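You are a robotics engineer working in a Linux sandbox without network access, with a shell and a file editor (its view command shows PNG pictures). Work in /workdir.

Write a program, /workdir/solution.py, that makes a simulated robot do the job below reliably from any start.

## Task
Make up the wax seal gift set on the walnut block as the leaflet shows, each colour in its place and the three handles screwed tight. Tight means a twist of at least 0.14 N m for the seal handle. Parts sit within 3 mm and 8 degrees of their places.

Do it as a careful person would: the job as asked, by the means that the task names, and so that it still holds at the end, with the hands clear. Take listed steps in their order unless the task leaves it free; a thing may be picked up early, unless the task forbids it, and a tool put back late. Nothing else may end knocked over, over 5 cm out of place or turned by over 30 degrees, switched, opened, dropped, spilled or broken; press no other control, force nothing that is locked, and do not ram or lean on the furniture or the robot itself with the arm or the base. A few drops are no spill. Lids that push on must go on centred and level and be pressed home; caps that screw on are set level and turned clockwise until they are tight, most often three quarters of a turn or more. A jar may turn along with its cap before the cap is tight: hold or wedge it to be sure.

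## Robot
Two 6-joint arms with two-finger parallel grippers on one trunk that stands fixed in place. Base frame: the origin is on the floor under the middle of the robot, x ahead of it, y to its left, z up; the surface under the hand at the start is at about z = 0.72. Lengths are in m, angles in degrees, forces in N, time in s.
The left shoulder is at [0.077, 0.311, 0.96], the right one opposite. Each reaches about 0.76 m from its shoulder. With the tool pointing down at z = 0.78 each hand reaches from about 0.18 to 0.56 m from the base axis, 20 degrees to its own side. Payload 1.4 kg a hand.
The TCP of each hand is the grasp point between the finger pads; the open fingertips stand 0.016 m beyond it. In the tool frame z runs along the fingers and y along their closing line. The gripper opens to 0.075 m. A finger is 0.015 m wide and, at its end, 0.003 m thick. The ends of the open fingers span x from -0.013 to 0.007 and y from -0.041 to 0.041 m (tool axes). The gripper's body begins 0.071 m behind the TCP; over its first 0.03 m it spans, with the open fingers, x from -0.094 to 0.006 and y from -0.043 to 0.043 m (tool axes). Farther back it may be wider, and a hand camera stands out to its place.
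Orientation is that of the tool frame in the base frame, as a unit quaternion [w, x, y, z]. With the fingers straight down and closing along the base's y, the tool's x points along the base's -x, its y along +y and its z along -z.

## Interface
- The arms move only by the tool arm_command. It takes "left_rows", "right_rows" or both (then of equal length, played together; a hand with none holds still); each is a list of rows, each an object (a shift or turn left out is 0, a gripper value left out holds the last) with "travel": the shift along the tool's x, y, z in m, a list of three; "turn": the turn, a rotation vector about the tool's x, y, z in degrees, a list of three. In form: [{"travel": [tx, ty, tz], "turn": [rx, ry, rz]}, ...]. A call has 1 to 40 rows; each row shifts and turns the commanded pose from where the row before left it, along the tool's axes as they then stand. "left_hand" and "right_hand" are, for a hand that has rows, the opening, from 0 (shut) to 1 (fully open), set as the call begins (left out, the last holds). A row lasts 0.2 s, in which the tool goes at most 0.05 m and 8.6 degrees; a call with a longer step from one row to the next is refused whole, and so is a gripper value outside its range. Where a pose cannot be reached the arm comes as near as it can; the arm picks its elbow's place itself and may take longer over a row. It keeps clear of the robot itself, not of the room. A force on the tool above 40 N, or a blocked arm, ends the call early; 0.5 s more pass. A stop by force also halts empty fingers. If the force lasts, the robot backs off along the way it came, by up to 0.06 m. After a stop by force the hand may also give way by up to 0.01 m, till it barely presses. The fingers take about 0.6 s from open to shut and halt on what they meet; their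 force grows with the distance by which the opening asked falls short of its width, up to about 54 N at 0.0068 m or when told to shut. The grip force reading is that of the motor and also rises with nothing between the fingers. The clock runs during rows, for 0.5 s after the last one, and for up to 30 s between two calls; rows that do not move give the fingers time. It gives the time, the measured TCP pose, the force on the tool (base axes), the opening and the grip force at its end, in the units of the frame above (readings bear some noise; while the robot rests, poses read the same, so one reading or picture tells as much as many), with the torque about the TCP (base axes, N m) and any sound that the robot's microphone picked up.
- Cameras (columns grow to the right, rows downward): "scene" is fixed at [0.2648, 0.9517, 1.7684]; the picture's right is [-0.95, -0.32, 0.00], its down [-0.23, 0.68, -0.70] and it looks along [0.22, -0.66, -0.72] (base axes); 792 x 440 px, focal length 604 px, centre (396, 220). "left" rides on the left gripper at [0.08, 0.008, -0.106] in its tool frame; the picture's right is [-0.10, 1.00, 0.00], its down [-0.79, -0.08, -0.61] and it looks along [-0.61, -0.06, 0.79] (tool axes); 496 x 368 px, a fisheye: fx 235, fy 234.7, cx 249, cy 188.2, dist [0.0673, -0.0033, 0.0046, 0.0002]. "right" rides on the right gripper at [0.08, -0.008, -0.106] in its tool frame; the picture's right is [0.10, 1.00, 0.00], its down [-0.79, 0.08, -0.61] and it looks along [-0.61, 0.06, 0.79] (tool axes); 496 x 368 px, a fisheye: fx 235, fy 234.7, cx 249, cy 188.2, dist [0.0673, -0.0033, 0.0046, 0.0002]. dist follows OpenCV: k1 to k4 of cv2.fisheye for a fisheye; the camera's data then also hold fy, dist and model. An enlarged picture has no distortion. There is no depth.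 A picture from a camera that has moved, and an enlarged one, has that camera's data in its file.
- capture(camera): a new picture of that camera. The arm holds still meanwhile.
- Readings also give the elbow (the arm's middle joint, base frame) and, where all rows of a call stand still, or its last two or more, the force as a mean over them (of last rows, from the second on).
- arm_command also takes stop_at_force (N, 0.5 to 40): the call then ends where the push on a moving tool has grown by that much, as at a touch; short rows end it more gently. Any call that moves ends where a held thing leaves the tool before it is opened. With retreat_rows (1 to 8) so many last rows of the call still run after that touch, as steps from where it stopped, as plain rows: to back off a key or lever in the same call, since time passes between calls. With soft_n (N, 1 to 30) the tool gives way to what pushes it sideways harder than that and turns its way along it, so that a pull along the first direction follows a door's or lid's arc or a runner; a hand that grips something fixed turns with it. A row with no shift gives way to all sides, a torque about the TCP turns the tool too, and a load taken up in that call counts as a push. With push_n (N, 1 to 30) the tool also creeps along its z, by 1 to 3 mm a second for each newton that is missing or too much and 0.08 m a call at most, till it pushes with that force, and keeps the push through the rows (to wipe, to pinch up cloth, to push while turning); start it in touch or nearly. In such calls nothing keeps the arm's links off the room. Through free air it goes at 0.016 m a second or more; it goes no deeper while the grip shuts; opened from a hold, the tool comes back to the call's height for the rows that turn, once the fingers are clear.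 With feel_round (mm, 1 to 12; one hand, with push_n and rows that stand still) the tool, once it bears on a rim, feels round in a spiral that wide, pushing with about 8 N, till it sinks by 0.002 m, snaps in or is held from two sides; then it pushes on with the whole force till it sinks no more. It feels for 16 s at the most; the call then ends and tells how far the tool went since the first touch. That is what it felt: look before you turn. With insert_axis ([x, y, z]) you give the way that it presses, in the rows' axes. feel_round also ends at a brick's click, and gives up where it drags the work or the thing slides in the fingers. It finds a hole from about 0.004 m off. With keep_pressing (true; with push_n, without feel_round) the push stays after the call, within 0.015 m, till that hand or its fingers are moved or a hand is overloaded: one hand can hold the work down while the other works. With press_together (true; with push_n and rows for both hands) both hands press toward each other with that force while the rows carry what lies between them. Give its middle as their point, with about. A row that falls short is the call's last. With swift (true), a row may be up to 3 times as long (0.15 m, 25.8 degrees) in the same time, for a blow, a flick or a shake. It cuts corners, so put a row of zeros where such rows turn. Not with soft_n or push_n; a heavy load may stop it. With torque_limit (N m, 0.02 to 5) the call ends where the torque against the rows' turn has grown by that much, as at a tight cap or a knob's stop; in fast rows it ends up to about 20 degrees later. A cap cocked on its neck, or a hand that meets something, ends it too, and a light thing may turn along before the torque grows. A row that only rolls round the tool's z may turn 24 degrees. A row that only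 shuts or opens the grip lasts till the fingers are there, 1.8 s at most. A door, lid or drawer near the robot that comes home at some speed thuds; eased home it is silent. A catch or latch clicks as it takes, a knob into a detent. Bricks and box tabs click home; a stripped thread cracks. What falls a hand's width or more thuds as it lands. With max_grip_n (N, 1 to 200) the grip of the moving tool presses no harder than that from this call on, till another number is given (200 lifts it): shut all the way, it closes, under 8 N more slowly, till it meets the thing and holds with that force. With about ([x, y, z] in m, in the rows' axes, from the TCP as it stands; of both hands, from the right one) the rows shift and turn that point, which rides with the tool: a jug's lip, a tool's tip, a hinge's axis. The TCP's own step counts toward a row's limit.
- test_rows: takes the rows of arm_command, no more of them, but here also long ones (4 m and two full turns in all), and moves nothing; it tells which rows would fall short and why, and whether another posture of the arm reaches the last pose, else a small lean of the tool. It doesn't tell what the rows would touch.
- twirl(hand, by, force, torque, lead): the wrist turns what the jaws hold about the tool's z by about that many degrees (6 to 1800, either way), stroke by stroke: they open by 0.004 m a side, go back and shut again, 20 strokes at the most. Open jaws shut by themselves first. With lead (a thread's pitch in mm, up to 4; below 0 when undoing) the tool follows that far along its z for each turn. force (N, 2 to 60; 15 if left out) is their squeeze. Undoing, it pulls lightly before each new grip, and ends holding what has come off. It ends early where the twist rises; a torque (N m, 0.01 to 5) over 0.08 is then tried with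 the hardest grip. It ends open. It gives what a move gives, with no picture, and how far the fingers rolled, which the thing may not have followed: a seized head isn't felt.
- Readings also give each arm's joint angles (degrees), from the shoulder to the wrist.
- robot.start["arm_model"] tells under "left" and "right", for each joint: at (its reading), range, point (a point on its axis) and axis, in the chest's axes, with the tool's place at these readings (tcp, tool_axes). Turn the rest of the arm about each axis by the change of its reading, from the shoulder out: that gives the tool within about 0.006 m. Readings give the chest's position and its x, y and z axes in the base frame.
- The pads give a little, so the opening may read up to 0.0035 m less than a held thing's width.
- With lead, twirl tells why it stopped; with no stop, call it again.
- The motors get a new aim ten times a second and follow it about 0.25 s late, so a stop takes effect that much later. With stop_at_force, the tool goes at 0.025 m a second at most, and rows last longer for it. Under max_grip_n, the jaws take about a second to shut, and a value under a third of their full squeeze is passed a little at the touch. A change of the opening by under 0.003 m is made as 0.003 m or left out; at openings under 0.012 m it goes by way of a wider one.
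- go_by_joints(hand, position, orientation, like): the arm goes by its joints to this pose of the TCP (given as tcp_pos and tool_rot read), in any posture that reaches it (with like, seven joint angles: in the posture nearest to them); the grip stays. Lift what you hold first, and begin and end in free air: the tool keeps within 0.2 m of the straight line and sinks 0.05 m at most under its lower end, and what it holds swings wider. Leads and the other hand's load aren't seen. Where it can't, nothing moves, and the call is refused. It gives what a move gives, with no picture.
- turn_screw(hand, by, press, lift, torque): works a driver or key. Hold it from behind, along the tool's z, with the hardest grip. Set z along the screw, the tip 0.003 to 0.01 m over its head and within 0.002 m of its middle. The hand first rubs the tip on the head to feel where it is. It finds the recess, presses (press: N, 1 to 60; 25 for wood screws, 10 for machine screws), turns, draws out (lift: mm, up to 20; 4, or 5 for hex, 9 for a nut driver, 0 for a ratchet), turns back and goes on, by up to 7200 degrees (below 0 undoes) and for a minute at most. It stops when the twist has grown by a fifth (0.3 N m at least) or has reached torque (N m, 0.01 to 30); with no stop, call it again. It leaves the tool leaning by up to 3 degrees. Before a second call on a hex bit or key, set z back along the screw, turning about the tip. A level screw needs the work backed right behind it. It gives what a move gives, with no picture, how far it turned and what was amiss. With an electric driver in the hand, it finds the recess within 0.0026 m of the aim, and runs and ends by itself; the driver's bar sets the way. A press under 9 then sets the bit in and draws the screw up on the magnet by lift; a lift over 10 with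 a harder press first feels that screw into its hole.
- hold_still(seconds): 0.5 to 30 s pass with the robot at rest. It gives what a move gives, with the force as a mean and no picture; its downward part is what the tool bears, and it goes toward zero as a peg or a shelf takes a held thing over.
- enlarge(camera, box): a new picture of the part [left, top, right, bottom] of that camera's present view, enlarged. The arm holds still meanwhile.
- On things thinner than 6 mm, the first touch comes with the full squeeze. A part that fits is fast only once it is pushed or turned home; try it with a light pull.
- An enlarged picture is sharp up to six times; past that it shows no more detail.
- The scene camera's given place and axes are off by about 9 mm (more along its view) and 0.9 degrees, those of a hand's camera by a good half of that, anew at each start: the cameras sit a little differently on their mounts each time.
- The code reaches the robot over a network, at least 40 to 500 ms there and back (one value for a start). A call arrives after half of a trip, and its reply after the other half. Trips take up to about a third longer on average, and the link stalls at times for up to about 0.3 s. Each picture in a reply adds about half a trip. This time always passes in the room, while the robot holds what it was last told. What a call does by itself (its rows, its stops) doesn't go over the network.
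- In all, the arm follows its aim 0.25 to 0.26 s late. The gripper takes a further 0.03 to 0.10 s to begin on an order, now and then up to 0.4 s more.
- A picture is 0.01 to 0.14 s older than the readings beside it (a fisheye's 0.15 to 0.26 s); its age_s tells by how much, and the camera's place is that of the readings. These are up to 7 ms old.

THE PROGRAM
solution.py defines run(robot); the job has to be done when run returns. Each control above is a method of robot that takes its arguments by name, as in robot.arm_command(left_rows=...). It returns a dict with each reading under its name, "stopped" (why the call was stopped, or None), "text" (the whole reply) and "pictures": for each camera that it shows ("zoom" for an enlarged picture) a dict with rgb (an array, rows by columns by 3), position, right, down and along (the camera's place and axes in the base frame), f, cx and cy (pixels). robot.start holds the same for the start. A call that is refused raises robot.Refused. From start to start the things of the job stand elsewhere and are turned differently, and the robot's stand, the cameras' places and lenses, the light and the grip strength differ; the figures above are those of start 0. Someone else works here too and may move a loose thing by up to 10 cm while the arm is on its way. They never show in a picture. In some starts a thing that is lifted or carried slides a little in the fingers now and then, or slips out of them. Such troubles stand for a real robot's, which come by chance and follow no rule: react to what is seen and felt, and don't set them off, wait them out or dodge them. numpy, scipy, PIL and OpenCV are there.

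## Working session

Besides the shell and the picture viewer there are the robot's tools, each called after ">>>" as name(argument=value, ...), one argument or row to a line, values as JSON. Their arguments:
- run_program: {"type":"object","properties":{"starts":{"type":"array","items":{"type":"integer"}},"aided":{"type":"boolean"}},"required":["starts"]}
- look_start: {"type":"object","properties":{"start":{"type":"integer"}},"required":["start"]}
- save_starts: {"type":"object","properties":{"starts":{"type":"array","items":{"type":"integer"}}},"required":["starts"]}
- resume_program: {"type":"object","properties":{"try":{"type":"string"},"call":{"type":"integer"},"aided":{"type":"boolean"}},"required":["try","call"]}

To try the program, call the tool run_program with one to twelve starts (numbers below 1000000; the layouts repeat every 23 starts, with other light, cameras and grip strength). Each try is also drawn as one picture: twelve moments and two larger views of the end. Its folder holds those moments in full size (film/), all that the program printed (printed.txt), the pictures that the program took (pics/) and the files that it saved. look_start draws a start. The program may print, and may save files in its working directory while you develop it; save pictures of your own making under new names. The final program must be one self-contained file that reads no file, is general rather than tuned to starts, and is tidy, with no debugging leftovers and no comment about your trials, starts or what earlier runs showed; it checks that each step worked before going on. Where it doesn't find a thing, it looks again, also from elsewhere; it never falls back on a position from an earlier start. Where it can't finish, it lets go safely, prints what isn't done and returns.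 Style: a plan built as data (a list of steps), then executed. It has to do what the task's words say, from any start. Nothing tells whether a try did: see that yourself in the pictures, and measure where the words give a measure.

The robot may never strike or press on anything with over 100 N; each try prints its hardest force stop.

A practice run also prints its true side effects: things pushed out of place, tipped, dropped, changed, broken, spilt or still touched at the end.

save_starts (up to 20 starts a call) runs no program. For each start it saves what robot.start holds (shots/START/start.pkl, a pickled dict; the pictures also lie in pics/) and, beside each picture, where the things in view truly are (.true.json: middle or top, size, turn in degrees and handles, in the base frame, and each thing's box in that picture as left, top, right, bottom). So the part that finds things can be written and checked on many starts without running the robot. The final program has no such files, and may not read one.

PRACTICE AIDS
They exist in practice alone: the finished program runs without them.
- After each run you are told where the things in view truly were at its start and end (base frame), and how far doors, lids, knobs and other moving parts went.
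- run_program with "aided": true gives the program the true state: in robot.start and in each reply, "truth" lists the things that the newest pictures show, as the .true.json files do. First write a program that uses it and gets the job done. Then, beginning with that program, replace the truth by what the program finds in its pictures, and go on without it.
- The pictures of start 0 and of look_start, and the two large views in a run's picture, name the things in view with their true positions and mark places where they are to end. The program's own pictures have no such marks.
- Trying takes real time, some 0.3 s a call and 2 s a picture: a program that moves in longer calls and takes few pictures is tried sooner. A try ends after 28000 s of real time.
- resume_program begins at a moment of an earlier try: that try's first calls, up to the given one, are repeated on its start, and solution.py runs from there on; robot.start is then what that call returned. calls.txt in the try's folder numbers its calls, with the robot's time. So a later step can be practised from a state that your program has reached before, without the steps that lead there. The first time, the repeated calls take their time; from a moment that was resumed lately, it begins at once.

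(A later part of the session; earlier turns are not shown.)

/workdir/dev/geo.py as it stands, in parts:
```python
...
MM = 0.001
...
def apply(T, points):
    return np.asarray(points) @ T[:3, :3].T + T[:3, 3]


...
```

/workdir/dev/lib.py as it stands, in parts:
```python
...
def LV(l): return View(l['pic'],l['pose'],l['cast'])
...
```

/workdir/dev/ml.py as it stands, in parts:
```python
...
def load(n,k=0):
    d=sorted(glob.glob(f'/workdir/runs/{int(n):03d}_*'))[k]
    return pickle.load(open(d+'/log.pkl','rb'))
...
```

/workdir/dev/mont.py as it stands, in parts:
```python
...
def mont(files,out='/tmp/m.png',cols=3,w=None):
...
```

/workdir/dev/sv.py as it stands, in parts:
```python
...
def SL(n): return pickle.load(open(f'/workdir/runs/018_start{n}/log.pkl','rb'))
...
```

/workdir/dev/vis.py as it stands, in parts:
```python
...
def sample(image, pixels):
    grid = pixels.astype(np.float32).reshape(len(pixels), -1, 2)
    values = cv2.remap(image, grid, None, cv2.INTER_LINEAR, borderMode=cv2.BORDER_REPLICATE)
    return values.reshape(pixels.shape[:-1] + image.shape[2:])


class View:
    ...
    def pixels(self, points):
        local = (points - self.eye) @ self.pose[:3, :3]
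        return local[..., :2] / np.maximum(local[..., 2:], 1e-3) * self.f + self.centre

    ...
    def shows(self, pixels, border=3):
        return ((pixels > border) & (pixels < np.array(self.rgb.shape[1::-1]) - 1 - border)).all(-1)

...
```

```bash
cd /workdir/dev; cat hand.py xl.py
```

```text
# ---------------------------------------------------------------- the robot

SIDE = {"left": 1.0, "right": -1.0}
JOINT_RANGE = np.array([[-140, 140], [-88, 118], [16, 175], [-88, 88], [-88, 88], [-118, 118]], float)
UPPER_ARM, FOREARM, ELBOW_KINK = 0.264, 0.2523, 13.77
FULL_OPENING = 0.075


def finger_solids(side):
    """A finger whose pad lies at y = 0, from sections (z, x from, x to, y from, y to)."""
    sections = [(16, -4.3, 5, 0, 2), (14, -6.8, 6.5, 0, 2.7), (-12, -29, 6.5, 0, 7.5), (-53, -80, 6.5, 3.8, 25)]
    corners = [[(x, side * y, z) for x in (a, b) for y in (c, d)] for z, a, b, c, d in sections]
    return [Solid(np.concatenate(part) * MM) for part in (corners[:3], corners[2:])]


FINGERS = {side: Shape(*finger_solids(side)) for side in (-1, 1)}
PALM = Shape(box((-90, -43, -101), (8, 43, -62)))


def tool_pose(p, heading=0.0, lean=0.0):
    """Fingers down, turned to a heading and leaning out along it, with the camera behind."""
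    return shift(p) @ turn(Z * heading) @ turn(Y * (180 - lean))


def joint_angles(name, T):
    x, z = T[..., :3, 0], T[..., :3, 2]
    wrist = T[..., :3, 3] - 0.1663 * z - 0.044 * x - [0.06, 0.3 * SIDE[name], 0.96]
    outward = unit(wrist * [1, 1, 0])
    pitch = np.arctan2((z * outward).sum(-1), z[..., 2]) % (2 * np.pi)
    out = (wrist * outward).sum(-1) - 0.02 - 0.074 * np.sin(pitch)
    up = wrist[..., 2] - 0.074 * np.cos(pitch)
    upper, fore = UPPER_ARM, FOREARM
    cosine = (out ** 2 + up ** 2 - upper ** 2 - fore ** 2) / (2 * upper * fore)
    bend = np.arccos(np.clip(cosine, -1, 1))
    shoulder = np.arctan2(out, up) - np.arctan2(fore * np.sin(bend), upper + fore * np.cos(bend))
    elbow = bend + np.radians(ELBOW_KINK)
    level = np.cos(pitch)[..., None] * outward - np.sin(pitch)[..., None] * Z
    return np.degrees(np.stack([
        np.arctan2(wrist[..., 1], wrist[..., 0]), shoulder, elbow - np.maximum(cosine - 1, 0), pitch - shoulder - elbow,
        np.arcsin(np.clip((z * np.cross(Z, outward)).sum(-1), -1, 1)),
        np.arctan2((np.cross(level, x) * z).sum(-1), (level * x).sum(-1))], -1))


def pose_at(name, angles):
    base, shoulder, elbow, wrist, side, roll = angles
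    arm = shift([0.06, 0.3 * SIDE[name], 0.96]) @ turn(Z * base) @ shift(0.02 * X) @ turn(Y * shoulder)
    arm = arm @ shift(UPPER_ARM * Z) @ turn(Y * (elbow - ELBOW_KINK)) @ shift(FOREARM * Z) @ turn(Y * (wrist + ELBOW_KINK))
    return arm @ shift(0.074 * Z) @ turn(-X * side) @ turn(Z * roll) @ shift([0.044, 0, 0.1663])


def joint_room(name, T):
    """Degrees left to the nearest joint's end; below zero the pose is out of reach."""
    angles = joint_angles(name, T)
    return np.minimum(angles - JOINT_RANGE[:, 0], JOINT_RANGE[:, 1] - angles).min(-1)


def between(A, B, step=0.04, degrees=7.5):
    rotation, travel = offset(A, B)
    n = int(max(1, np.ceil(length(travel) / step), np.ceil(length(rotation) / degrees)))
    return [nudged(A, rotation * i / n, travel * i / n) for i in range(1, n + 1)]


class Hand:
    """One arm with its camera. Poses are true ones: the readings, corrected by what the camera last saw."""

    def __init__(self, robot, name):
        self.robot, self.name, self.reply = robot, name, robot.start
        self.lens = robot.start["pictures"][name]
        self.error = np.zeros(3), np.zeros(3)
        self.cast = np.ones(3)
        axes = np.array([self.lens[k] for k in ("right", "down", "along")]).T
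        self.mount = inv(self.reading) @ frame(Rotation.from_matrix(axes).as_matrix(), self.lens["position"])

    def read(self, what):
        return self.reply[f"{self.name}_{what}"]

    @property
    def reading(self):
        return frame(Rotation.from_quat(np.roll(self.read("tool_rot"), -1)).as_matrix(), self.read("tcp_pos"))

    @property
    def pose(self):
        return nudged(self.reading, *self.error)

    @property
    def width(self):
        return self.read("width")

    def as_read(self, T):
        return nudged(T, -self.error[0], -self.error[1])

    def blockers(self):
        return [(FINGERS[s], self.pose @ shift(s * Y * self.width / 2)) for s in (-1, 1)] + [(PALM, self.pose)]

    def follow(self, poses, opening=None, rest=1, **options):
        chain = [self.reading] + [self.as_read(T) for T in poses]
        steps = [inv(A) @ B for A, B in zip(chain, chain[1:])]
        rows = [{"travel": S[:3, 3].tolist(), "turn": turn_of(S).tolist()} for S in steps] + [{}] * rest
        if opening is not None:
            options[f"{self.name}_hand"] = float(np.clip(opening / FULL_OPENING, 0, 1))
        for i in range(0, len(rows), 40):
            self.reply = self.robot.arm_command(**{f"{self.name}_rows": rows[i:i + 40]}, **options)
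            if self.reply["stopped"]:
                break
        return self.reply["stopped"]

    def move(self, T, step=0.04, **options):
        return self.follow(between(self.pose, T, step), **options)

    def arc(self, A, B):
        """Poses from A to B with the joints turning evenly."""
        first, last = joint_angles(self.name, self.as_read(np.array([A, B])))
        count = 1
        while True:
            poses = [nudged(pose_at(self.name, q), *self.error) for q in np.linspace(first, last, count + 1)]
            excess = max(max(length(r) / 8, length(p) / 0.045) for r, p in map(offset, poses, poses[1:]))
            if excess <= 1:
                return poses[1:]
            count = int(np.ceil(count * excess))

    def bearing(self, point):
        return np.degrees(np.arctan2(point[1] - 0.3 * SIDE[self.name], point[0] - 0.06))

    def vantages(self, point, distance):
        """Poses that show a point above the fingertips, the nearest and steepest first."""
        for factor in (1, 1.2, 1.45, 1.75):
            sight = self.mount @ turn(X * 21) @ shift(Z * distance * factor)
            for lean in range(-10, 45, 5):
                T = tool_pose([0, 0, 0], self.bearing(point), lean)
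                T = shift(point - (T @ sight)[:3, 3]) @ T
                if joint_room(self.name, self.as_read(T)) > 20:
                    yield T

    def look(self, points, border=8):
        """An enlarged picture of the part of the view that holds these points."""
        local = apply(inv(self.pose @ self.mount), points)
        off_axis = np.minimum(np.arctan2(length(local[:, :2]), local[:, 2]), 1.0)
        bent = off_axis * np.polyval(np.r_[self.lens["dist"][::-1], 1], off_axis ** 2)
        pixels = unit(local[:, :2]) * bent[:, None] * self.lens["f"] + [self.lens["cx"], self.lens["cy"]]
        middle = (pixels.min(0) + pixels.max(0)) / 2
        half = np.maximum(np.ptp(pixels, axis=0) / 2 + border, 40)
        size = np.array(self.lens["rgb"].shape[1::-1])
        half = np.minimum(half, size / 2)
        middle = np.clip(middle, half, size - half)
        return self.enlarge(np.r_[middle - half, middle + half])

    def enlarge(self, window):
        picture = self.robot.enlarge(camera=self.name, box=[int(v) for v in window])["pictures"]["zoom"]
        return View(picture, self.pose @ self.mount, self.cast)

# experiment helpers
def pairshape(w): return Shape(*[Solid(s.corners+side*Y*w/2) for side in (-1,1) for s in FINGERS[side].solids])
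def calibrate(h):
    v=h.enlarge([149,130,349,330]); tool=h.pose
    like=np.clip((np.percentile(v.tone[...,0],85)-0.35-v.tone[...,0])/0.4,0,1)
    sh=pairshape(h.width)
    T,q=max((fit(v,sh,tool@shift(np.array(d)*MM),[.2,.2,.2,6,6,6],like,[(Shape(box((-90,-80,-101),(8,80,-35))),tool)],span=14,axes=tool[:3,:3],expected=tool) for d in ((0,0,0),(5,0,0),(-5,0,0),(0,5,0),(0,-5,0))),key=lambda b:b[1])
    T=T@shift(Z*.9*MM); E=inv(tool)@T; print('cal',h.name,E[:3,3]*1000,turn_of(E),round(q,2))
    h.mount=inv(T)@v.pose
BOX=np.array([[x,y,0] for x in (-.075,.075) for y in (-.13,.13)])
def pale(v): return np.clip((v.tone[...,0]-np.percentile(v.tone[...,0],25)-0.15)/0.5,0,1)
def relocate(h,B,v=None,wide=False,others=()):
    if v is None: v=h.look(apply(B,BOX))
    tool=h.pose; bl=h.blockers()+list(others); like=pale(v)
    starts=[np.zeros(3)]+([s*3*a for a in (X,Y,Z) for s in (-1,1)]+[3*(s*X+t*Y) for s in (-1,1) for t in (-1,1)] if wide else [])
    T,q=max((fit(v,BLOCK,turn(d,tool[:3,3])@B,[3,3,3,8,8,8] if wide else [1,1,1,4,4,4],like,bl,span=16 if wide else 12) for d in starts),key=lambda b:b[1])
    new=B@inv(T)@tool; r,p=offset(tool,new)
    if q>0.4:
        h.error=offset(h.reading,new); v.pose=new@h.mount
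    print('  block q %.2f'%q,'change',r,p*1000,'error',h.error[0],h.error[1]*1000)
    return v
def reach(h,T,tol=0.8*MM,tries=3,step=0.04,**o):
    for i in range(tries):
        st=h.move(T,step,**o); r,p=offset(h.pose,T)
        if st or (length(p)<tol and length(r)<0.7): break
    if st: print('STOP',st)
def state(h,tag=''):
    print(tag,'t',h.reply['time_s'],'w %.1f'%(h.width*1000),'g',h.read('finger_force'),'F',h.read('contact_force'),'M',h.read('wrist_torque'),h.reply['stopped'] or '')
def hue_like(v,colour,tol=0.45):
    return np.exp(-0.5*(length(v.tone[...,1:]-np.float32(colour))/tol)**2).astype(np.float32)
def around(shape,T,m=0.008):
    c=apply(T,shape.corners); return np.concatenate([c+m*d for d in (X,-X,Y,-Y,Z,-Z)])
def heading_to(h,p): return np.degrees(np.arctan2(p[1]-.3*SIDE[h.name],p[0]-.06))
def show(tag,T): print(tag,T[:3,3]*1000,'rot',turn_of(T))
def snap(v,items,name):
    from PIL import Image
    Image.fromarray(overlay(v,items)).save(name+'.png')

def fit_handle(h,P,wide=False,tag='',leeway=[4,4,.01,4,4,4],span=20,blockers=()):
    v=h.look(around(HANDLE,P,.012 if wide else .005)); c=apply(P,[0,0,.0375])
    starts=[turn(Z*k,c)@P for k in (range(0,360,20) if wide else [0])]
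    T,q=max((fit(v,HANDLE,S,leeway,None,h.blockers()+list(blockers),span=span,axes=S[:3,:3]) for S in starts),key=lambda b:b[1])
    snap(v,[(HANDLE,T,(0,255,0))],'a%d'%v.index); print(tag,'handle q %.2f'%q,'foot',T[:3,3]*1000,'axis',T[:3,2])
    return T
def tr(name,near):
    t=min(truth(name),key=lambda t:length(np.subtract(t['centre'],near)),default=None)
    return t and (t['centre'],t['yaw'],t['tilt'],t['foot_top_z'])
```

```bash
cd /workdir/dev; for f in rec.py dbg.py lib.py mont.py am.py sv.py c14.py c15.py c17.py c18.py mk.sh e10.py e5.py e7.py e8.py; do echo "#### $f"; cat $f; done
```

```text
#### rec.py

import pickle, time
np.set_printoptions(precision=2, suppress=True, linewidth=200)
LOG = []
TRUTH = {}
class Recorder:
    def __init__(s, robot):
        s.robot, s.start, s.Refused = robot, robot.start, robot.Refused
        s.note(robot.start)
        if "left" not in s.start.get("pictures", {}):
            s.start = s.hold_still(seconds=.5)
            s.start["pictures"] = {n: s.capture(camera=n)["pictures"][n] for n in SIDE}
    def note(s, r):
        if "truth" in r:
            new = [t for t in r["truth"] if "size" in t]
            TRUTH["now"] = new
            old = TRUTH.get("all", [])
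            TRUTH["all"] = new + [o for o in old if not any(n["name"] == o["name"] and length(np.subtract(n["centre"], o["centre"])) < 0.012 for n in new)]
    def __getattr__(s, k):
        def call(**a):
            r = getattr(s.robot, k)(**a); s.note(r); TRUTH["calls"] = TRUTH.get("calls", 0) + 1
            return r
        return call
_enlarge = Hand.enlarge
def _logged(self, window):
    v = _enlarge(self, window)
    LOG.append(dict(hand=self.name, pic=dict(rgb=v.rgb, f=v.f, cx=v.centre[0] + .5, cy=v.centre[1] + .5), pose=v.pose, tool=self.pose, reading=self.reading, mount=self.mount, cast=self.cast, width=self.width, truth=TRUTH.get("now"), call=TRUTH.get("calls"), joints=self.read("joint angles")))
    v.index = len(LOG) - 1
    return v
Hand.enlarge = _logged
def save(): pickle.dump(LOG, open("log.pkl", "wb"))
def truth(name): return [t for t in TRUTH["now"] if name in t["name"]]
def known(name): return [t for t in TRUTH["all"] if name in t["name"]]
#### dbg.py
def overlay(view,items,k=1,blockers=()):
    im=cv2.resize(view.rgb,None,fx=k,fy=k,interpolation=cv2.INTER_CUBIC) if k!=1 else view.rgb.copy()
    for shape,T,col in items:
        P,_,o=shape.edges(apply(inv(T),view.eye),max(0.6*MM,5*length(T[:3,3]-view.eye)/view.f)); P=apply(T,P)
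        hid=view.hidden(P,blockers)
        for p,oo in zip(view.pixels(P[~hid]),o[~hid]):
            if abs(p).max()<3000:
                q=((p+.5)*k-.5).round().astype(int); im[max(q[1],0):max(q[1]+1+(k>1),0),max(q[0],0):max(q[0]+1+(k>1),0)]=col if oo else (255,255,255)
    return im
def pic_pose(p): return frame(np.array([p[k] for k in ("right","down","along")]).T,p["position"])
def read_pose(r, h):
    q = r[h + "_tool_rot"]
    return frame(Rotation.from_quat([q[1], q[2], q[3], q[0]]).as_matrix(), r[h + "_tcp_pos"])
#### lib.py
import os
for _f in ('geo','vis','things','hand','dbg'): exec(open('/workdir/dev/'+_f+'.py').read())
from ml import *
np.set_printoptions(precision=2,suppress=True,linewidth=200)
def LV(l): return View(l['pic'],l['pose'],l['cast'])
def loadrun(name): return pickle.load(open(glob.glob(f'/workdir/runs/{name}*/log.pkl')[0],'rb'))
#### mont.py
import sys
from PIL import Image, ImageDraw
def mont(files,out='/tmp/m.png',cols=3,w=None):
    ims=[Image.open(f).convert('RGB') if isinstance(f,str) else Image.fromarray(f) for f in files]
    if w: ims=[i.resize((w,int(i.height*w/i.width)),Image.LANCZOS) for i in ims]
    W=max(i.width for i in ims); H=max(i.height for i in ims)
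    cols=min(cols,len(ims)); rows=(len(ims)+cols-1)//cols
    m=Image.new('RGB',(W*cols,H*rows))
    for k,i in enumerate(ims):
        m.paste(i,((k%cols)*W,(k//cols)*H))
        ImageDraw.Draw(m).text(((k%cols)*W+3,(k//cols)*H+3),files[k].split('/')[-1] if isinstance(files[k],str) else str(k),fill=(255,255,0))
    m.save(out)
if __name__=='__main__':
    import glob
    d=glob.glob(f'/workdir/runs/{int(sys.argv[1]):03d}_*')[0]
    fs=[]
    for a in sys.argv[2].split(','):
        fs+=sorted(glob.glob(f'{d}/pics/{int(a):03d}_*.png'))
    mont(fs,cols=int(sys.argv[3]) if len(sys.argv)>3 else 3,w=int(sys.argv[4]) if len(sys.argv)>4 else None,out=sys.argv[5] if len(sys.argv)>5 else '/tmp/m.png')
#### am.py
import sys,glob
from mont import mont
d=sorted(glob.glob(f'/workdir/runs/{int(sys.argv[1]):03d}_*'))[int(sys.argv[5]) if len(sys.argv)>5 else 0]
f=sorted(glob.glob(d+'/a*.png'),key=lambda s:int(s.split('/a')[-1][:-4]))
print(len(f)); f=[f[int(i)] for i in sys.argv[2].split(',')]
mont(f,cols=int(sys.argv[3]) if len(sys.argv)>3 else 3,w=int(sys.argv[4]) if len(sys.argv)>4 else None)
#### sv.py
from lib import *
import sys
def SL(n): return pickle.load(open(f'/workdir/runs/018_start{n}/log.pkl','rb'))
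if __name__=='__main__':
    L=SL(sys.argv[1]); mont([l['pic']['rgb'] for l in L if any(l['tag'].startswith(t) for t in sys.argv[2].split(','))],cols=int(sys.argv[3]),w=int(sys.argv[4]))
#### c14.py
from sv import *
import time
def search_block(view):
    step=3*MM; middle=view.on_level(view.centre,BLOCK_TOP)
    pattern=np.zeros((87,50),np.float32)
    for centre,outline in POCKETS.values():
        cv2.fillPoly(pattern,[np.int32(8*((outline(0)+centre)*MM/step+[24.5,43]))],1,shift=3)
    pattern=cv2.GaussianBlur(pattern,(0,0),1.5)
    grid=np.dstack([*np.meshgrid(*[np.arange(-110,111)*step]*2),np.zeros((221,221))])
    bright=cv2.GaussianBlur(view.tone[...,0],(0,0),3)
    found=[]
    for yaw in range(0,360,6):
        T=shift(middle)@turn(Z*yaw)
        match=cv2.matchTemplate(sample(bright,view.pixels(apply(T,grid))),pattern,cv2.TM_CCOEFF)
        _,score,_,(i,j)=cv2.minMaxLoc(match)
        found.append((score/(pattern.var()*pattern.size),T@shift(grid[j,i]+np.array([24.5,43,0])*step)))
    found.sort(key=lambda f:-f[0])
    return found[0][1],found[0][0],max(s for s,T in found if angle(T[:3,0],found[0][1][:3,0])>30)
def pale(v): return np.clip((v.tone[...,0]-np.percentile(v.tone[...,0],25)-0.15)/0.5,0,1)
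def blk(l): return [(FINGERS[s],l['tool']@shift(s*Y*l['width']/2)) for s in (-1,1)]
def trueB(L):
    c=[t for t in L[0]['all'] if 'walnut' in t['name']][0]['centre']; return shift([c[0],c[1],BLOCK_TOP])
if __name__=='__main__':
  out={}
  for n in range(12):
    L=SL(n); B=trueB(L)
    for l in L:
        if l['tag']!='block': continue
        v=LV(l); t=time.time(); T,s,s2=search_block(v); t=time.time()-t
        R=[fit(v,BLOCK,T@shift(np.array(d)*MM),[3,3,4,10,10,12],pale(v),blk(l),span=12) for d in ((0,0,0),(0,0,10),(0,0,-10))]
        F,q=max(R,key=lambda b:b[1]); new=B@inv(F)@l['tool']; r,p=offset(l['tool'],new); out[n,l['hand']]=(r,p)
        print(n,l['hand'][0],'%.2f %.2f'%(s,s2),'q',np.array([b[1] for b in R]),'err',r,p*1000,'%.1fs'%t)
  pickle.dump(out,open('/tmp/err.pkl','wb'))
#### c15.py
from c14 import *
from PIL import Image, ImageDraw
def locate(l,B):
    v=LV(l); tool=l['tool']
    R=[fit(v,BLOCK,turn(d,tool[:3,3])@B,[3,3,3,8,8,8],pale(v),blk(l),span=16) for d in [np.zeros(3)]+[s*3.5*a for a in (X,Y,Z) for s in (-1,1)]]
    F,q=max(R,key=lambda b:b[1]); v.pose=B@inv(F)@v.pose
    return v,q,offset(tool,B@inv(F)@tool)
def ortho(v,B,z,xr,yr,step):
    g=np.dstack([*np.meshgrid(np.arange(*xr,step),np.arange(*yr,step),indexing='ij'),0*np.add.outer(np.arange(*xr,step),np.arange(*yr,step))+z])*MM
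    px=v.pixels(apply(B,g)); im=sample(v.rgb,px); im[~v.shows(px,0)]=0
    return im
def gridded(im,xr,yr,step,every=20):
    I=Image.fromarray(im); d=ImageDraw.Draw(I)
    for x in range(int(np.ceil(xr[0]/every))*every,xr[1],every): r=(x-xr[0])/step; d.line([0,r,8,r],fill=(255,255,0)); d.text((10,r-5),str(x),fill=(255,255,0))
    for y in range(int(np.ceil(yr[0]/every))*every,yr[1],every):
        c=(y-yr[0])/step; d.line([c,0,c,8],fill=(255,255,0)); d.text((c-8,10),str(y),fill=(255,255,0))
        for x in range(int(np.ceil(xr[0]/every))*every,xr[1],every): d.point([c,(x-xr[0])/step],fill=(0,255,255))
    return np.array(I)
if __name__=='__main__':
  out=[]
  for n,i,z,xr,yr in ((4,8,-4,(-110,110),(-250,0)),(4,8,-13,(-20,130),(-250,-100)),(0,0,-4,(-110,110),(-160,160))):
    pass
  for n in (0,4,11):
    L=SL(n); B=trueB(L)
    for i,l in enumerate(L):
        if l['tag'] in('block','survey'):
            v,q,e=locate(l,B)
            print(n,i,l['hand'],np.array(l['aim']),'%.2f'%q,e[0],e[1]*1000)
            if q>.5 and l['tag']=='block': out.append(gridded(ortho(v,B,-4,(-130,130),(-200,200),.5),(-130,130),(-200,200),.5))
  mont(out[:4],cols=2)
#### c17.py
from c15 import *
def corrected(n):
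    L=SL(n); B=trueB(L); E={}
    for l in L:
        if l['tag']=='block': E[l['hand']]=locate(l,B)[2]
    for l in L:
        l['tool']=nudged(l['tool'],*E[l['hand']]); l['pose']=l['tool']@l['mount']
    return L,B
if __name__=='__main__':
  out=[]; D={}
  for n in range(12): D[n]=corrected(n)
  pickle.dump({n:([(l['tool'],l['pose']) for l in L],B) for n,(L,B) in D.items()},open('/workdir/dev/poses018.pkl','wb'))
  for n in (4,9,11):
    L,B=D[n]; xr,yr=(-420,420),(-800,800); im=None
    for l in L:
        if l['tag']=='survey':
            v=LV(l); o=ortho(v,B,-28,xr,yr,2); im=o if im is None else np.where((im.sum(2,keepdims=True)==0),o,im)
    out.append(gridded(im,xr,yr,2,100))
  mont(out,cols=2)
#### c18.py
from sv import *
out=[]
for n in range(12):
    for l in SL(n):
        if 'die' in l['tag']: out.append(np.ascontiguousarray(l['pic']['rgb'][148:348,148:348]))
mont(out,cols=9,w=176)
#### mk.sh
#!/bin/bash
cd /workdir/dev; cat "$@" > ../solution.py
#### e10.py

def run(robot):
    try: trial(Recorder(robot))
    finally: save()
def trial(robot):
    H={n:Hand(robot,n) for n in SIDE}
    robot.capture(camera='scene')
    c=known('walnut'); y0=c[0]['centre'][1] if c else 0.025
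    def go(h,p,d,tag):
        T=next(h.vantages(np.array(p),d)); h.follow(h.arc(h.pose,T),rest=0); v=h.enlarge([149,0,349,200]); LOG[-1]['tag']=tag; LOG[-1]['aim']=p
    def park(h): h.follow(h.arc(h.pose,tool_pose([.3,.44*SIDE[h.name],.95])),rest=0)
    for h in H.values(): park(h); calibrate(h); LOG[-1]['tag']='cal'
    for h in H.values():
        s=SIDE[h.name]
        go(h,[.54,.025+.03*s,.745],.42,'block')
        c=known('walnut'); y0=c[0]['centre'][1] if c else y0
        for x,y in ((.64,.13),(.64,.39),(.37,.39),(.37,.13)): go(h,[x,y0+s*y,.735],.36,'survey')
        P=[t for t in TRUTH['all'] if any(k in t['name'] for k in ('seal die','wax stick','tea light','seal handle')) and t['centre'][0]<.8 and t['centre'][1]*s>0]
        for t in sorted(P,key=lambda t:t['centre'][1]): go(h,t['centre'],.22,'close '+t['name'])
        park(h)
    LOG[0]['all']=TRUTH['all']
#### e5.py

def run(robot):
    try: trial(Recorder(robot))
    finally: save()
def trial(robot):
    h=Hand(robot,"right"); calibrate(h)
    c=known('walnut')[0]['centre']; B=shift([c[0],c[1],BLOCK_TOP])
    h.move(tool_pose([c[0]-.08,c[1]-.08,.88],20,15)); relocate(h,B,wide=True)
    t=known('square seal')[0]; P=shift([*t['centre'][:2],t['foot_top_z'][0]])@turn(Z*t['yaw'])
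    goal=B@shift(np.r_[POCKETS['square'][0],-POCKET_DEPTH]*MM)
    def grasp(P,head,lean): return tool_pose(apply(P,[0,0,.021]),head,lean)@shift([-.001,0,-.0135])
    # heading that leaves a square turn for the pocket
    hp,hg=heading_to(h,P[:3,3]),heading_to(h,goal[:3,3])
    d=(t['yaw']-(hp-hg)+45)%90-45; hp+=d/2; print('heading',hp,'d',d)
    G=grasp(P,hp,30); print('room',joint_room('right',G))
    h.move(G@shift(-Z*.05),opening=.016)
    for back in (.018,0):
        v=h.look(around(SQUARE,P,.012)); P,q=fit(v,SQUARE,P,[1,1,5,6,6,4],None,h.blockers(),span=30)
        show('die q %.2f'%q,P); snap(v,[(SQUARE,P,(0,255,0))],'a%d'%v.index)
        G=grasp(P,hp,30); reach(h,G@shift(-Z*back))
    state(h,'at grasp'); print(offset(h.pose,G))
    h.follow([],opening=0,rest=3); state(h,'shut')
    held=inv(h.pose)@P
    h.move(shift(Z*.04)@h.pose); state(h,'lifted')
    v=h.look(around(SQUARE,h.pose@held)); T,q=fit(v,SQUARE,h.pose@held,[4,4,4,3,3,3],None,h.blockers(),span=20); snap(v,[(SQUARE,T,(0,255,0))],'a%d'%v.index)
    print('in hand q %.2f'%q,[x*k for x,k in zip(offset(h.pose@held,T),(1,1000))]); held=inv(h.pose)@T
    goal=max((goal@turn(Z*90*k) for k in range(4)),key=lambda g:joint_room('right',g@inv(held)))
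    print('room',joint_room('right',goal@inv(held)))
    h.move(shift(Z*.045)@goal@inv(held))
    def report(tag):
        v=relocate(h,B,others=[(SQUARE,h.pose@held)])
        v=h.look(np.r_[around(SQUARE,h.pose@held),around(SQUARE,goal)]); T,q=fit(v,SQUARE,h.pose@held,[2,2,2,1.5,1.5,1.5],None,h.blockers(),span=12)
        snap(v,[(SQUARE,T,(0,255,0)),(BLOCK,B,(255,0,0))],'a%d'%v.index)
        t=truth('square seal'); 
        print(tag,'q %.2f'%q,'seen',(apply(T,[0,0,.0125])-apply(goal,[0,0,.0125]))*1000,offset(goal,T)[0],'true',[((x['centre']-apply(goal,[0,0,.0125]))*1000,x['yaw'],x['tilt']) for x in t])
        return inv(h.pose)@T
    for z in (.02,.011):
        held=report('z'); reach(h,shift(Z*z)@goal@inv(held))
    held=report('hover'); reach(h,shift(Z*.010)@goal@inv(held)); held=report('hover2')
    h.move(goal@inv(held),step=.003); state(h,'down'); print(offset(h.pose,goal@inv(held))[1]*1000)
    held=report('down')
    h.follow([],opening=.016,rest=3); held=report('open')
    h.move(h.pose@shift(-Z*.05))
    h.move(shift(Z*.05)@h.pose,opening=.05)
    v=h.look(around(SQUARE,goal)); print(truth('square seal'))
#### e7.py

def run(robot):
    try: trial(Recorder(robot))
    finally: save()
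def trial(robot):
    h=Hand(robot,"right"); h.follow([],opening=.075,rest=3); calibrate(h)
    B=shift([.515,.025,BLOCK_TOP]); h.error=np.array([0,-3.5,3.5]),np.array([-2,3,5])*MM
    h.move(tool_pose([.44,-.05,.88],20,15)); relocate(h,B,wide=True)
    die=B@shift(np.r_[POCKETS['square'][0],-POCKET_DEPTH]*MM)
    P=shift([.459,-.295,.741])@turn(Z*-100)@turn(Y*83)@shift(-Z*.0375)
    L=57
    def grasp(P):
        a=P[:3,2]; y=unit(np.cross(Z,a)); up=np.cross(a,y)
        z=-a*np.cos(np.radians(L))-up*np.sin(np.radians(L))
        return frame(np.array([np.cross(y,z),y,z]).T,apply(P,[0,0,.058]))@shift([.003,0,-.005])
    G=grasp(P); print('room',joint_room('right',G),joint_angles('right',G))
    h.move(shift(Z*.09)@G,opening=.05); P=fit_handle(h,P,True); G=grasp(P)
    reach(h,shift(Z*.025)@G); P=fit_handle(h,P); G=grasp(P); reach(h,G)
    h.follow([],opening=0,rest=3,max_grip_n=30); state(h,'shut'); held=inv(h.pose)@P
    h.move(shift(Z*.10)@h.pose); T=fit_handle(h,h.pose@held); held=inv(h.pose)@T
    head=heading_to(h,die[:3,3])
    def carry(z,hd,die):
        T=shift(apply(die,[0,0,z])); H=T@inv(held)
        a=np.degrees(np.arctan2(H[1,2],H[0,2])); return turn(Z*(hd-a),T[:3,3])@H
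    h.move(carry(.075,head+40,die))
    for z in (.04,.029,.029):
        relocate(h,B,others=[(HANDLE,h.pose@held),(SQUARE,die)])
        v=h.look(around(SQUARE,die)); die,q=fit(v,SQUARE,die,[1,1,1,1,1,1],None,h.blockers(),span=12); show('die q %.2f'%q,die); die=shift(die[:3,3])
        T=fit_handle(h,h.pose@held); held=inv(h.pose)@T; print(tr('handle',T[:3,3]))
        reach(h,carry(z,head+40,die))
    T=fit_handle(h,h.pose@held); print(tr('handle',T[:3,3]))
    for z in (.024,.021,.018):
        h.move(carry(z,head+40,die),step=.002); state(h,'z %.3f'%z); T=fit_handle(h,h.pose@held); print(tr('handle',T[:3,3]),tr('square seal',T[:3,3]))
#### e8.py

def run(robot):
    try: trial(Recorder(robot))
    finally: save()
def trial(robot):
    h=Hand(robot,"right"); h.mount=shift(-np.array([-5.91,-.45,1.38])*MM)@h.mount
    h.error=np.array([-0.52,-5.47,2.46]),np.array([-0.45,1.43,7.17])*MM
    B=shift([.515,.025,BLOCK_TOP]); die=B@shift(np.r_[POCKETS['square'][0],-POCKET_DEPTH]*MM); c=die[:3,3]
    P=shift([.551,-.0145,.7614])
    def see(tag):
        v=h.look(np.r_[around(SQUARE,die,.003),around(SQUARE,shift(Z*.015)@die,0)]); snap(v,[],'a%d'%v.index)
        print(tag,'t %.0f'%h.reply['time_s'],(apply(h.pose,[-.003,0,.005])-c)*1000,'F',h.read('contact_force'),'M',h.read('wrist_torque'),h.reply['stopped'] or '',tr('handle',c)[:3],tr('square seal',c)[:3])
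    G=h.pose; down=(-Z@G[:3,:3]).tolist()
    for s in range(18):
        A=h.pose
        st=h.follow([turn(-Z*a,c)@A for a in np.arange(5,86,5)],torque_limit=.25,push_n=4,insert_axis=down); see('turned')
        if s==0 or st: print(h.reply['text'][:300] if s else '')
        if st: break
        h.follow([],opening=.04,rest=1)
        h.follow([turn(-Z*a,c)@G for a in np.arange(77,-1,-7.7)]); reach(h,G,tries=1)
        h.follow([],opening=0,rest=2,max_grip_n=30)
```

View /workdir/start0/pics/000_scene.png

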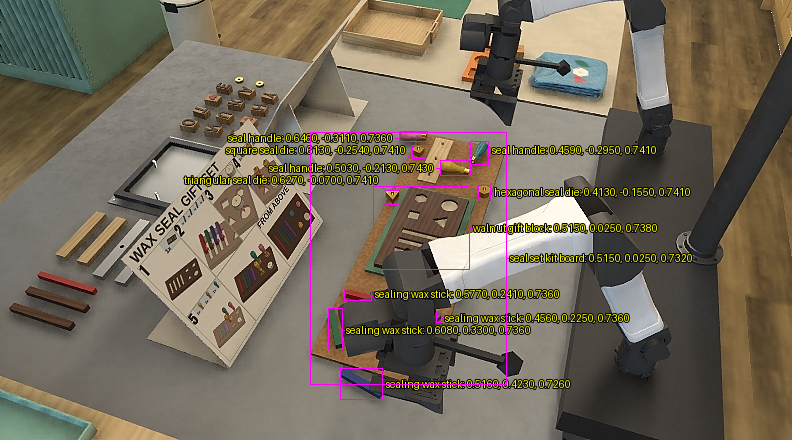

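```bash
cd /workdir/dev; python sv.py 6 block,survey 5 330; python - <<'E'
from sv import *
L=SL(6)
for t in L[0]['all']:
    if t['centre'][0]<.8: print(t)
print([l['tag'] for l in L])
E
```

```text
{'name': 'square seal die', 'centre': [0.513, -0.353, 0.739], 'size': [0.024, 0.024, 0.025], 'yaw': -141.0, 'tilt': 32, 'foot_top_z': [0.719, 0.759]}
{'name': 'hexagonal seal die', 'centre': [0.596, -0.356, 0.738], 'size': [0.031, 0.027, 0.025], 'yaw': -116.0, 'tilt': 41, 'foot_top_z': [0.715, 0.761]}
{'name': 'triangular seal die', 'centre': [0.656, -0.207, 0.727], 'size': [0.035, 0.03, 0.025], 'yaw': -77.0, 'tilt': 90, 'foot_top_z': [0.705, 0.75]}
{'name': 'sealing wax stick', 'centre': [0.625, 0.2, 0.736], 'size': [0.013, 0.09, 0.015], 'yaw': 172.0, 'tilt': 0, 'foot_top_z': [0.729, 0.744]}
{'name': 'sealing wax stick', 'centre': [0.506, 0.247, 0.736], 'size': [0.013, 0.09, 0.015], 'yaw': 10.0, 'tilt': 0, 'foot_top_z': [0.729, 0.744]}
{'name': 'sealing wax stick', 'centre': [0.379, 0.382, 0.727], 'size': [0.013, 0.09, 0.015], 'yaw': 161.0, 'tilt': 0, 'foot_top_z': [0.72, 0.735]}
{'name': 'sealing wax stick', 'centre': [0.563, 0.359, 0.736], 'size': [0.013, 0.09, 0.015], 'yaw': -124.0, 'tilt': 0, 'foot_top_z': [0.729, 0.744]}
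{'name': 'tea light', 'centre': [0.58, 0.215, 0.737], 'size': [0.038, 0.038, 0.016], 'yaw': 88.0, 'tilt': 0, 'foot_top_z': [0.729, 0.745]}
{'name': 'seal handle', 'centre': [0.394, -0.238, 0.739], 'size': [0.027, 0.027, 0.075], 'yaw': -115.0, 'tilt': 103, 'foot_top_z': [0.712, 0.766]}
{'name': 'seal handle', 'centre': [0.507, -0.274, 0.741], 'size': [0.027, 0.027, 0.075], 'yaw': 15.0, 'tilt': 83, 'foot_top_z': [0.719, 0.763]}
{'name': 'seal handle', 'centre': [0.537, -0.174, 0.745], 'size': [0.027, 0.027, 0.075], 'yaw': -159.0, 'tilt': 78, 'foot_top_z': [0.722, 0.768]}
{'name': 'round stamp', 'centre': [0.46, -0.67, 0.736], 'size': [0.048, 0.048, 0.032], 'yaw': -90.0, 'tilt': 0, 'foot_top_z': [0.72, 0.752]}
{'name': 'folded blue t-shirt', 'centre': [0.29, -0.747, 0.751], 'size': [0.189, 0.229, 0.021], 'yaw': -89.0, 'tilt': 0, 'foot_top_z': [0.738, 0.763]}
{'name': 'folded blue t-shirt', 'centre': [0.294, -0.754, 0.73], 'size': [0.189, 0.229, 0.021], 'yaw': -91.0, 'tilt': 0, 'foot_top_z': [0.718, 0.742]}
{'name': 'seal set kit board', 'centre': [0.515, 0.025, 0.732], 'size': [0.74, 0.24, 0.024], 'yaw': -90.0, 'tilt': 0, 'foot_top_z': [0.72, 0.744]}
{'name': 'walnut gift block', 'centre': [0.515, 0.025, 0.738], 'size': [0.26, 0.15, 0.019], 'yaw': -90.0, 'tilt': 0, 'foot_top_z': [0.729, 0.748]}
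['cal', 'cal', 'block', 'survey', 'survey', 'survey', 'survey', 'close sealing wax stick', 'close tea light', 'close sealing wax stick', 'close sealing wax stick', 'close sealing wax stick', 'block', 'survey', 'survey', 'survey', 'survey', 'close hexagonal seal die', 'close square seal die', 'close seal handle', 'close seal handle', 'close triangular seal die', 'close seal handle']
```

View /tmp/m.png

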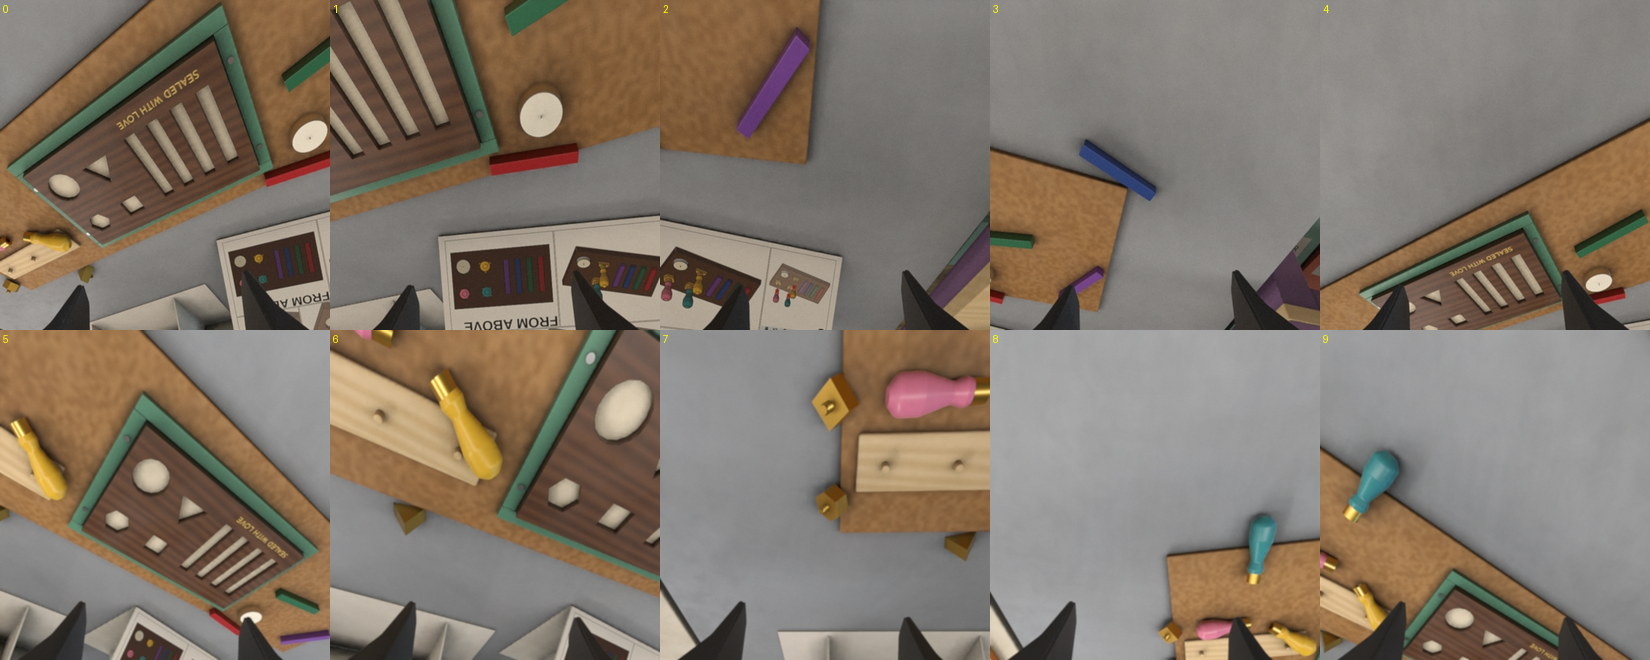

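```bash
cd /workdir/dev; cat > c19.py <<'E'
from sv import *
PO=pickle.load(open('poses018.pkl','rb'))
def data(n):
    L=SL(n); P,B=PO[n]
    for l,(t,p) in zip(L,P): l['tool'],l['pose']=t,p
    return L,B
def patch(v,B,xr,yr,z):
    g=np.stack(np.meshgrid(np.arange(*xr,4.),np.arange(*yr,4.),[z]),-1).reshape(-1,3)*MM
    px=v.pixels(apply(B,g)); px=px[v.shows(px)]
    return sample(v.colour,px) if len(px) else np.zeros((0,3))
if __name__=='__main__':
  for n in range(12):
    L,B=data(n)
    for l in L:
        if l['tag']!='block': continue
        v=LV(l)
        table=np.median(np.r_[patch(v,B,(-200,-130),(-300,300),-28),patch(v,B,(130,150),(-300,300),-28)],0)
        cork=np.median(np.r_[patch(v,B,(-110,110),(160,300),-19),patch(v,B,(-110,0),(-300,-160),-19),patch(v,B,(-115,-95),(-150,150),-19)],0)
        wal=np.median(patch(v,B,(-70,70),(-120,0),0),0)
        fl=np.median(patch(v,B,(-44,-26),(-106,-88),-6.6),0)
        gr=np.median(patch(v,B,(-84,-79),(-120,120),-10),0)
        print(n,l['hand'][0],'table',table.round(),'r/g %.2f b/g %.2f'%(table[0]/table[1],table[2]/table[1]),'cork',cork/table,'wal',wal/table,'floor',fl/table,'green',gr/table)
E
python c19.py
```

```text
0 l table [148. 142. 134.] r/g 1.04 b/g 0.94 cork [1.04 0.77 0.51] wal [0.76 0.61 0.54] floor [1.47 1.37 1.2 ] green [0.58 0.82 0.68]
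0 r table [144. 135. 124.] r/g 1.07 b/g 0.92 cork [1.07 0.79 0.52] wal [0.69 0.51 0.4 ] floor [1.46 1.36 1.19] green [0.55 0.79 0.65]
1 l table [107. 106.  99.] r/g 1.02 b/g 0.94 cork [1.08 0.79 0.52] wal [0.79 0.63 0.55] floor [1.5  1.39 1.22] green [0.54 0.78 0.64]
1 r table [135. 134. 126.] r/g 1.01 b/g 0.94 cork [1.09 0.81 0.53] wal [0.71 0.52 0.41] floor [1.56 1.45 1.28] green [0.58 0.82 0.68]
2 l table [124. 123. 120.] r/g 1.01 b/g 0.97 cork [1.13 0.85 0.58] wal [0.78 0.61 0.53] floor [1.53 1.43 1.27] green [0.55 0.79 0.66]
2 r table [117. 113. 109.] r/g 1.03 b/g 0.96 cork [1.1  0.81 0.53] wal [0.73 0.53 0.42] floor [1.57 1.47 1.3 ] green [0.53 0.78 0.64]
3 l table [139. 138. 132.] r/g 1.01 b/g 0.96 cork [1.07 0.8  0.53] wal [0.7  0.52 0.41] floor [1.44 1.35 1.17] green [0.55 0.79 0.63]
3 r table [146. 141. 129.] r/g 1.03 b/g 0.92 cork [1.07 0.8  0.52] wal [0.71 0.52 0.42] floor [1.48 1.39 1.22] green [0.6  0.84 0.69]
4 l table [159. 161. 157.] r/g 0.99 b/g 0.97 cork [1.05 0.79 0.51] wal [0.78 0.62 0.54] floor [1.45 1.36 1.19] green [0.57 0.81 0.66]
4 r table [144. 140. 136.] r/g 1.02 b/g 0.97 cork [1.07 0.8  0.51] wal [0.68 0.49 0.38] floor [1.45 1.36 1.18] green [0.53 0.76 0.62]
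5 l table [169. 167. 165.] r/g 1.01 b/g 0.99 cork [1.06 0.79 0.52] wal [0.77 0.59 0.5 ] floor [1.43 1.35 1.18] green [0.57 0.81 0.66]
5 r table [176. 168. 159.] r/g 1.05 b/g 0.95 cork [1.07 0.81 0.53] wal [0.67 0.49 0.38] floor [1.41 1.33 1.16] green [0.55 0.79 0.64]
6 l table [135. 131. 127.] r/g 1.03 b/g 0.97 cork [1.04 0.79 0.52] wal [0.77 0.62 0.54] floor [1.51 1.41 1.24] green [0.57 0.81 0.66]
6 r table [145. 143. 142.] r/g 1.02 b/g 1.00 cork [1.07 0.81 0.54] wal [0.69 0.51 0.41] floor [1.45 1.36 1.19] green [0.54 0.79 0.65]
7 l table [138. 133. 122.] r/g 1.04 b/g 0.92 cork [1.11 0.83 0.53] wal [0.88 0.72 0.64] floor [1.53 1.45 1.28] green [0.6  0.84 0.69]
7 r table [137. 137. 132.] r/g 1.00 b/g 0.96 cork [1.12 0.84 0.55] wal [0.72 0.53 0.42] floor [1.5  1.41 1.24] green [0.58 0.82 0.68]
8 l table [153. 154. 153.] r/g 0.99 b/g 0.99 cork [1.08 0.81 0.54] wal [0.88 0.72 0.63] floor [1.52 1.42 1.25] green [0.57 0.8  0.66]
8 r table [153. 150. 147.] r/g 1.02 b/g 0.98 cork [1.08 0.8  0.53] wal [0.73 0.53 0.42] floor [1.54 1.44 1.26] green [0.57 0.81 0.67]
9 l table [133. 130. 122.] r/g 1.02 b/g 0.94 cork [1.07 0.8  0.53] wal [0.8  0.65 0.58] floor [1.5  1.41 1.24] green [0.57 0.8  0.67]
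9 r table [126. 129. 127.] r/g 0.97 b/g 0.99 cork [1.1  0.8  0.52] wal [0.71 0.52 0.4 ] floor [0.71 0.53 0.42] green [0.57 0.81 0.67]
10 l table [117. 120. 113.] r/g 0.98 b/g 0.94 cork [1.11 0.83 0.54] wal [0.67 0.5  0.4 ] floor [1.43 1.33 1.17] green [0.56 0.81 0.66]
10 r table [142. 137. 129.] r/g 1.03 b/g 0.94 cork [1.09 0.82 0.53] wal [0.68 0.49 0.39] floor [1.44 1.35 1.19] green [0.53 0.77 0.64]
11 l table [145. 145. 139.] r/g 1.00 b/g 0.96 cork [1.09 0.81 0.54] wal [0.69 0.51 0.41] floor [1.47 1.37 1.2 ] green [0.53 0.77 0.63]
11 r table [129. 125. 116.] r/g 1.03 b/g 0.93 cork [1.11 0.83 0.54] wal [0.7  0.5  0.39] floor [1.6  1.5  1.31] green [0.56 0.82 0.67]
```

```bash
cd /workdir/dev; cat > c20.py <<'E'
from c19 import *
ims=[]
for key in ('survey','stick','handle','die','tea'):
    im=np.zeros((560,560,3),np.uint8)+30; cnt=np.zeros((560,560))
    acc=np.zeros((560,560,3))
    for n in range(12):
        L,B=data(n)
        for l in L:
            if key not in l['tag']: continue
            v=LV(l)
            if key=='survey': m=np.zeros((496,496),bool); m[::3,::3]=1
            else:
                c=v.pixels(np.array(l['aim'])); yy,xx=np.mgrid[:496,:496]; r={'stick':30,'handle':30,'die':26,'tea':35}[key]
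                m=np.hypot(xx-c[0],yy-c[1])<r
            t=v.tone[m]; i=np.clip((t[:,1]*80+240).astype(int),0,559); j=np.clip((330-t[:,2]*100).astype(int),0,559)
            np.add.at(cnt,(j,i),1); np.add.at(acc,(j,i),v.rgb[m])
    col=acc/np.maximum(cnt,1)[...,None]; a=np.clip(np.log1p(cnt)/np.log(12),0,1)[...,None]
    im=(255*(1-a)+col*a).astype(np.uint8)
    for k in np.arange(-3,4.1,.5):
        x=int(k*80+240); y=int(330-k*100)
        if 0<=x<560: im[::4,x]=0; cv2.putText(im,'%g'%k,(x,555),0,.35,(0,0,0))
        if 0<=y<560: im[y,::4]=0; cv2.putText(im,'%g'%k,(2,y),0,.35,(0,0,0))
    cv2.putText(im,key,(400,20),0,.6,(0,0,0)); ims.append(im)
mont(ims,cols=3)
E
python c20.py
```

```text
(no output)
```

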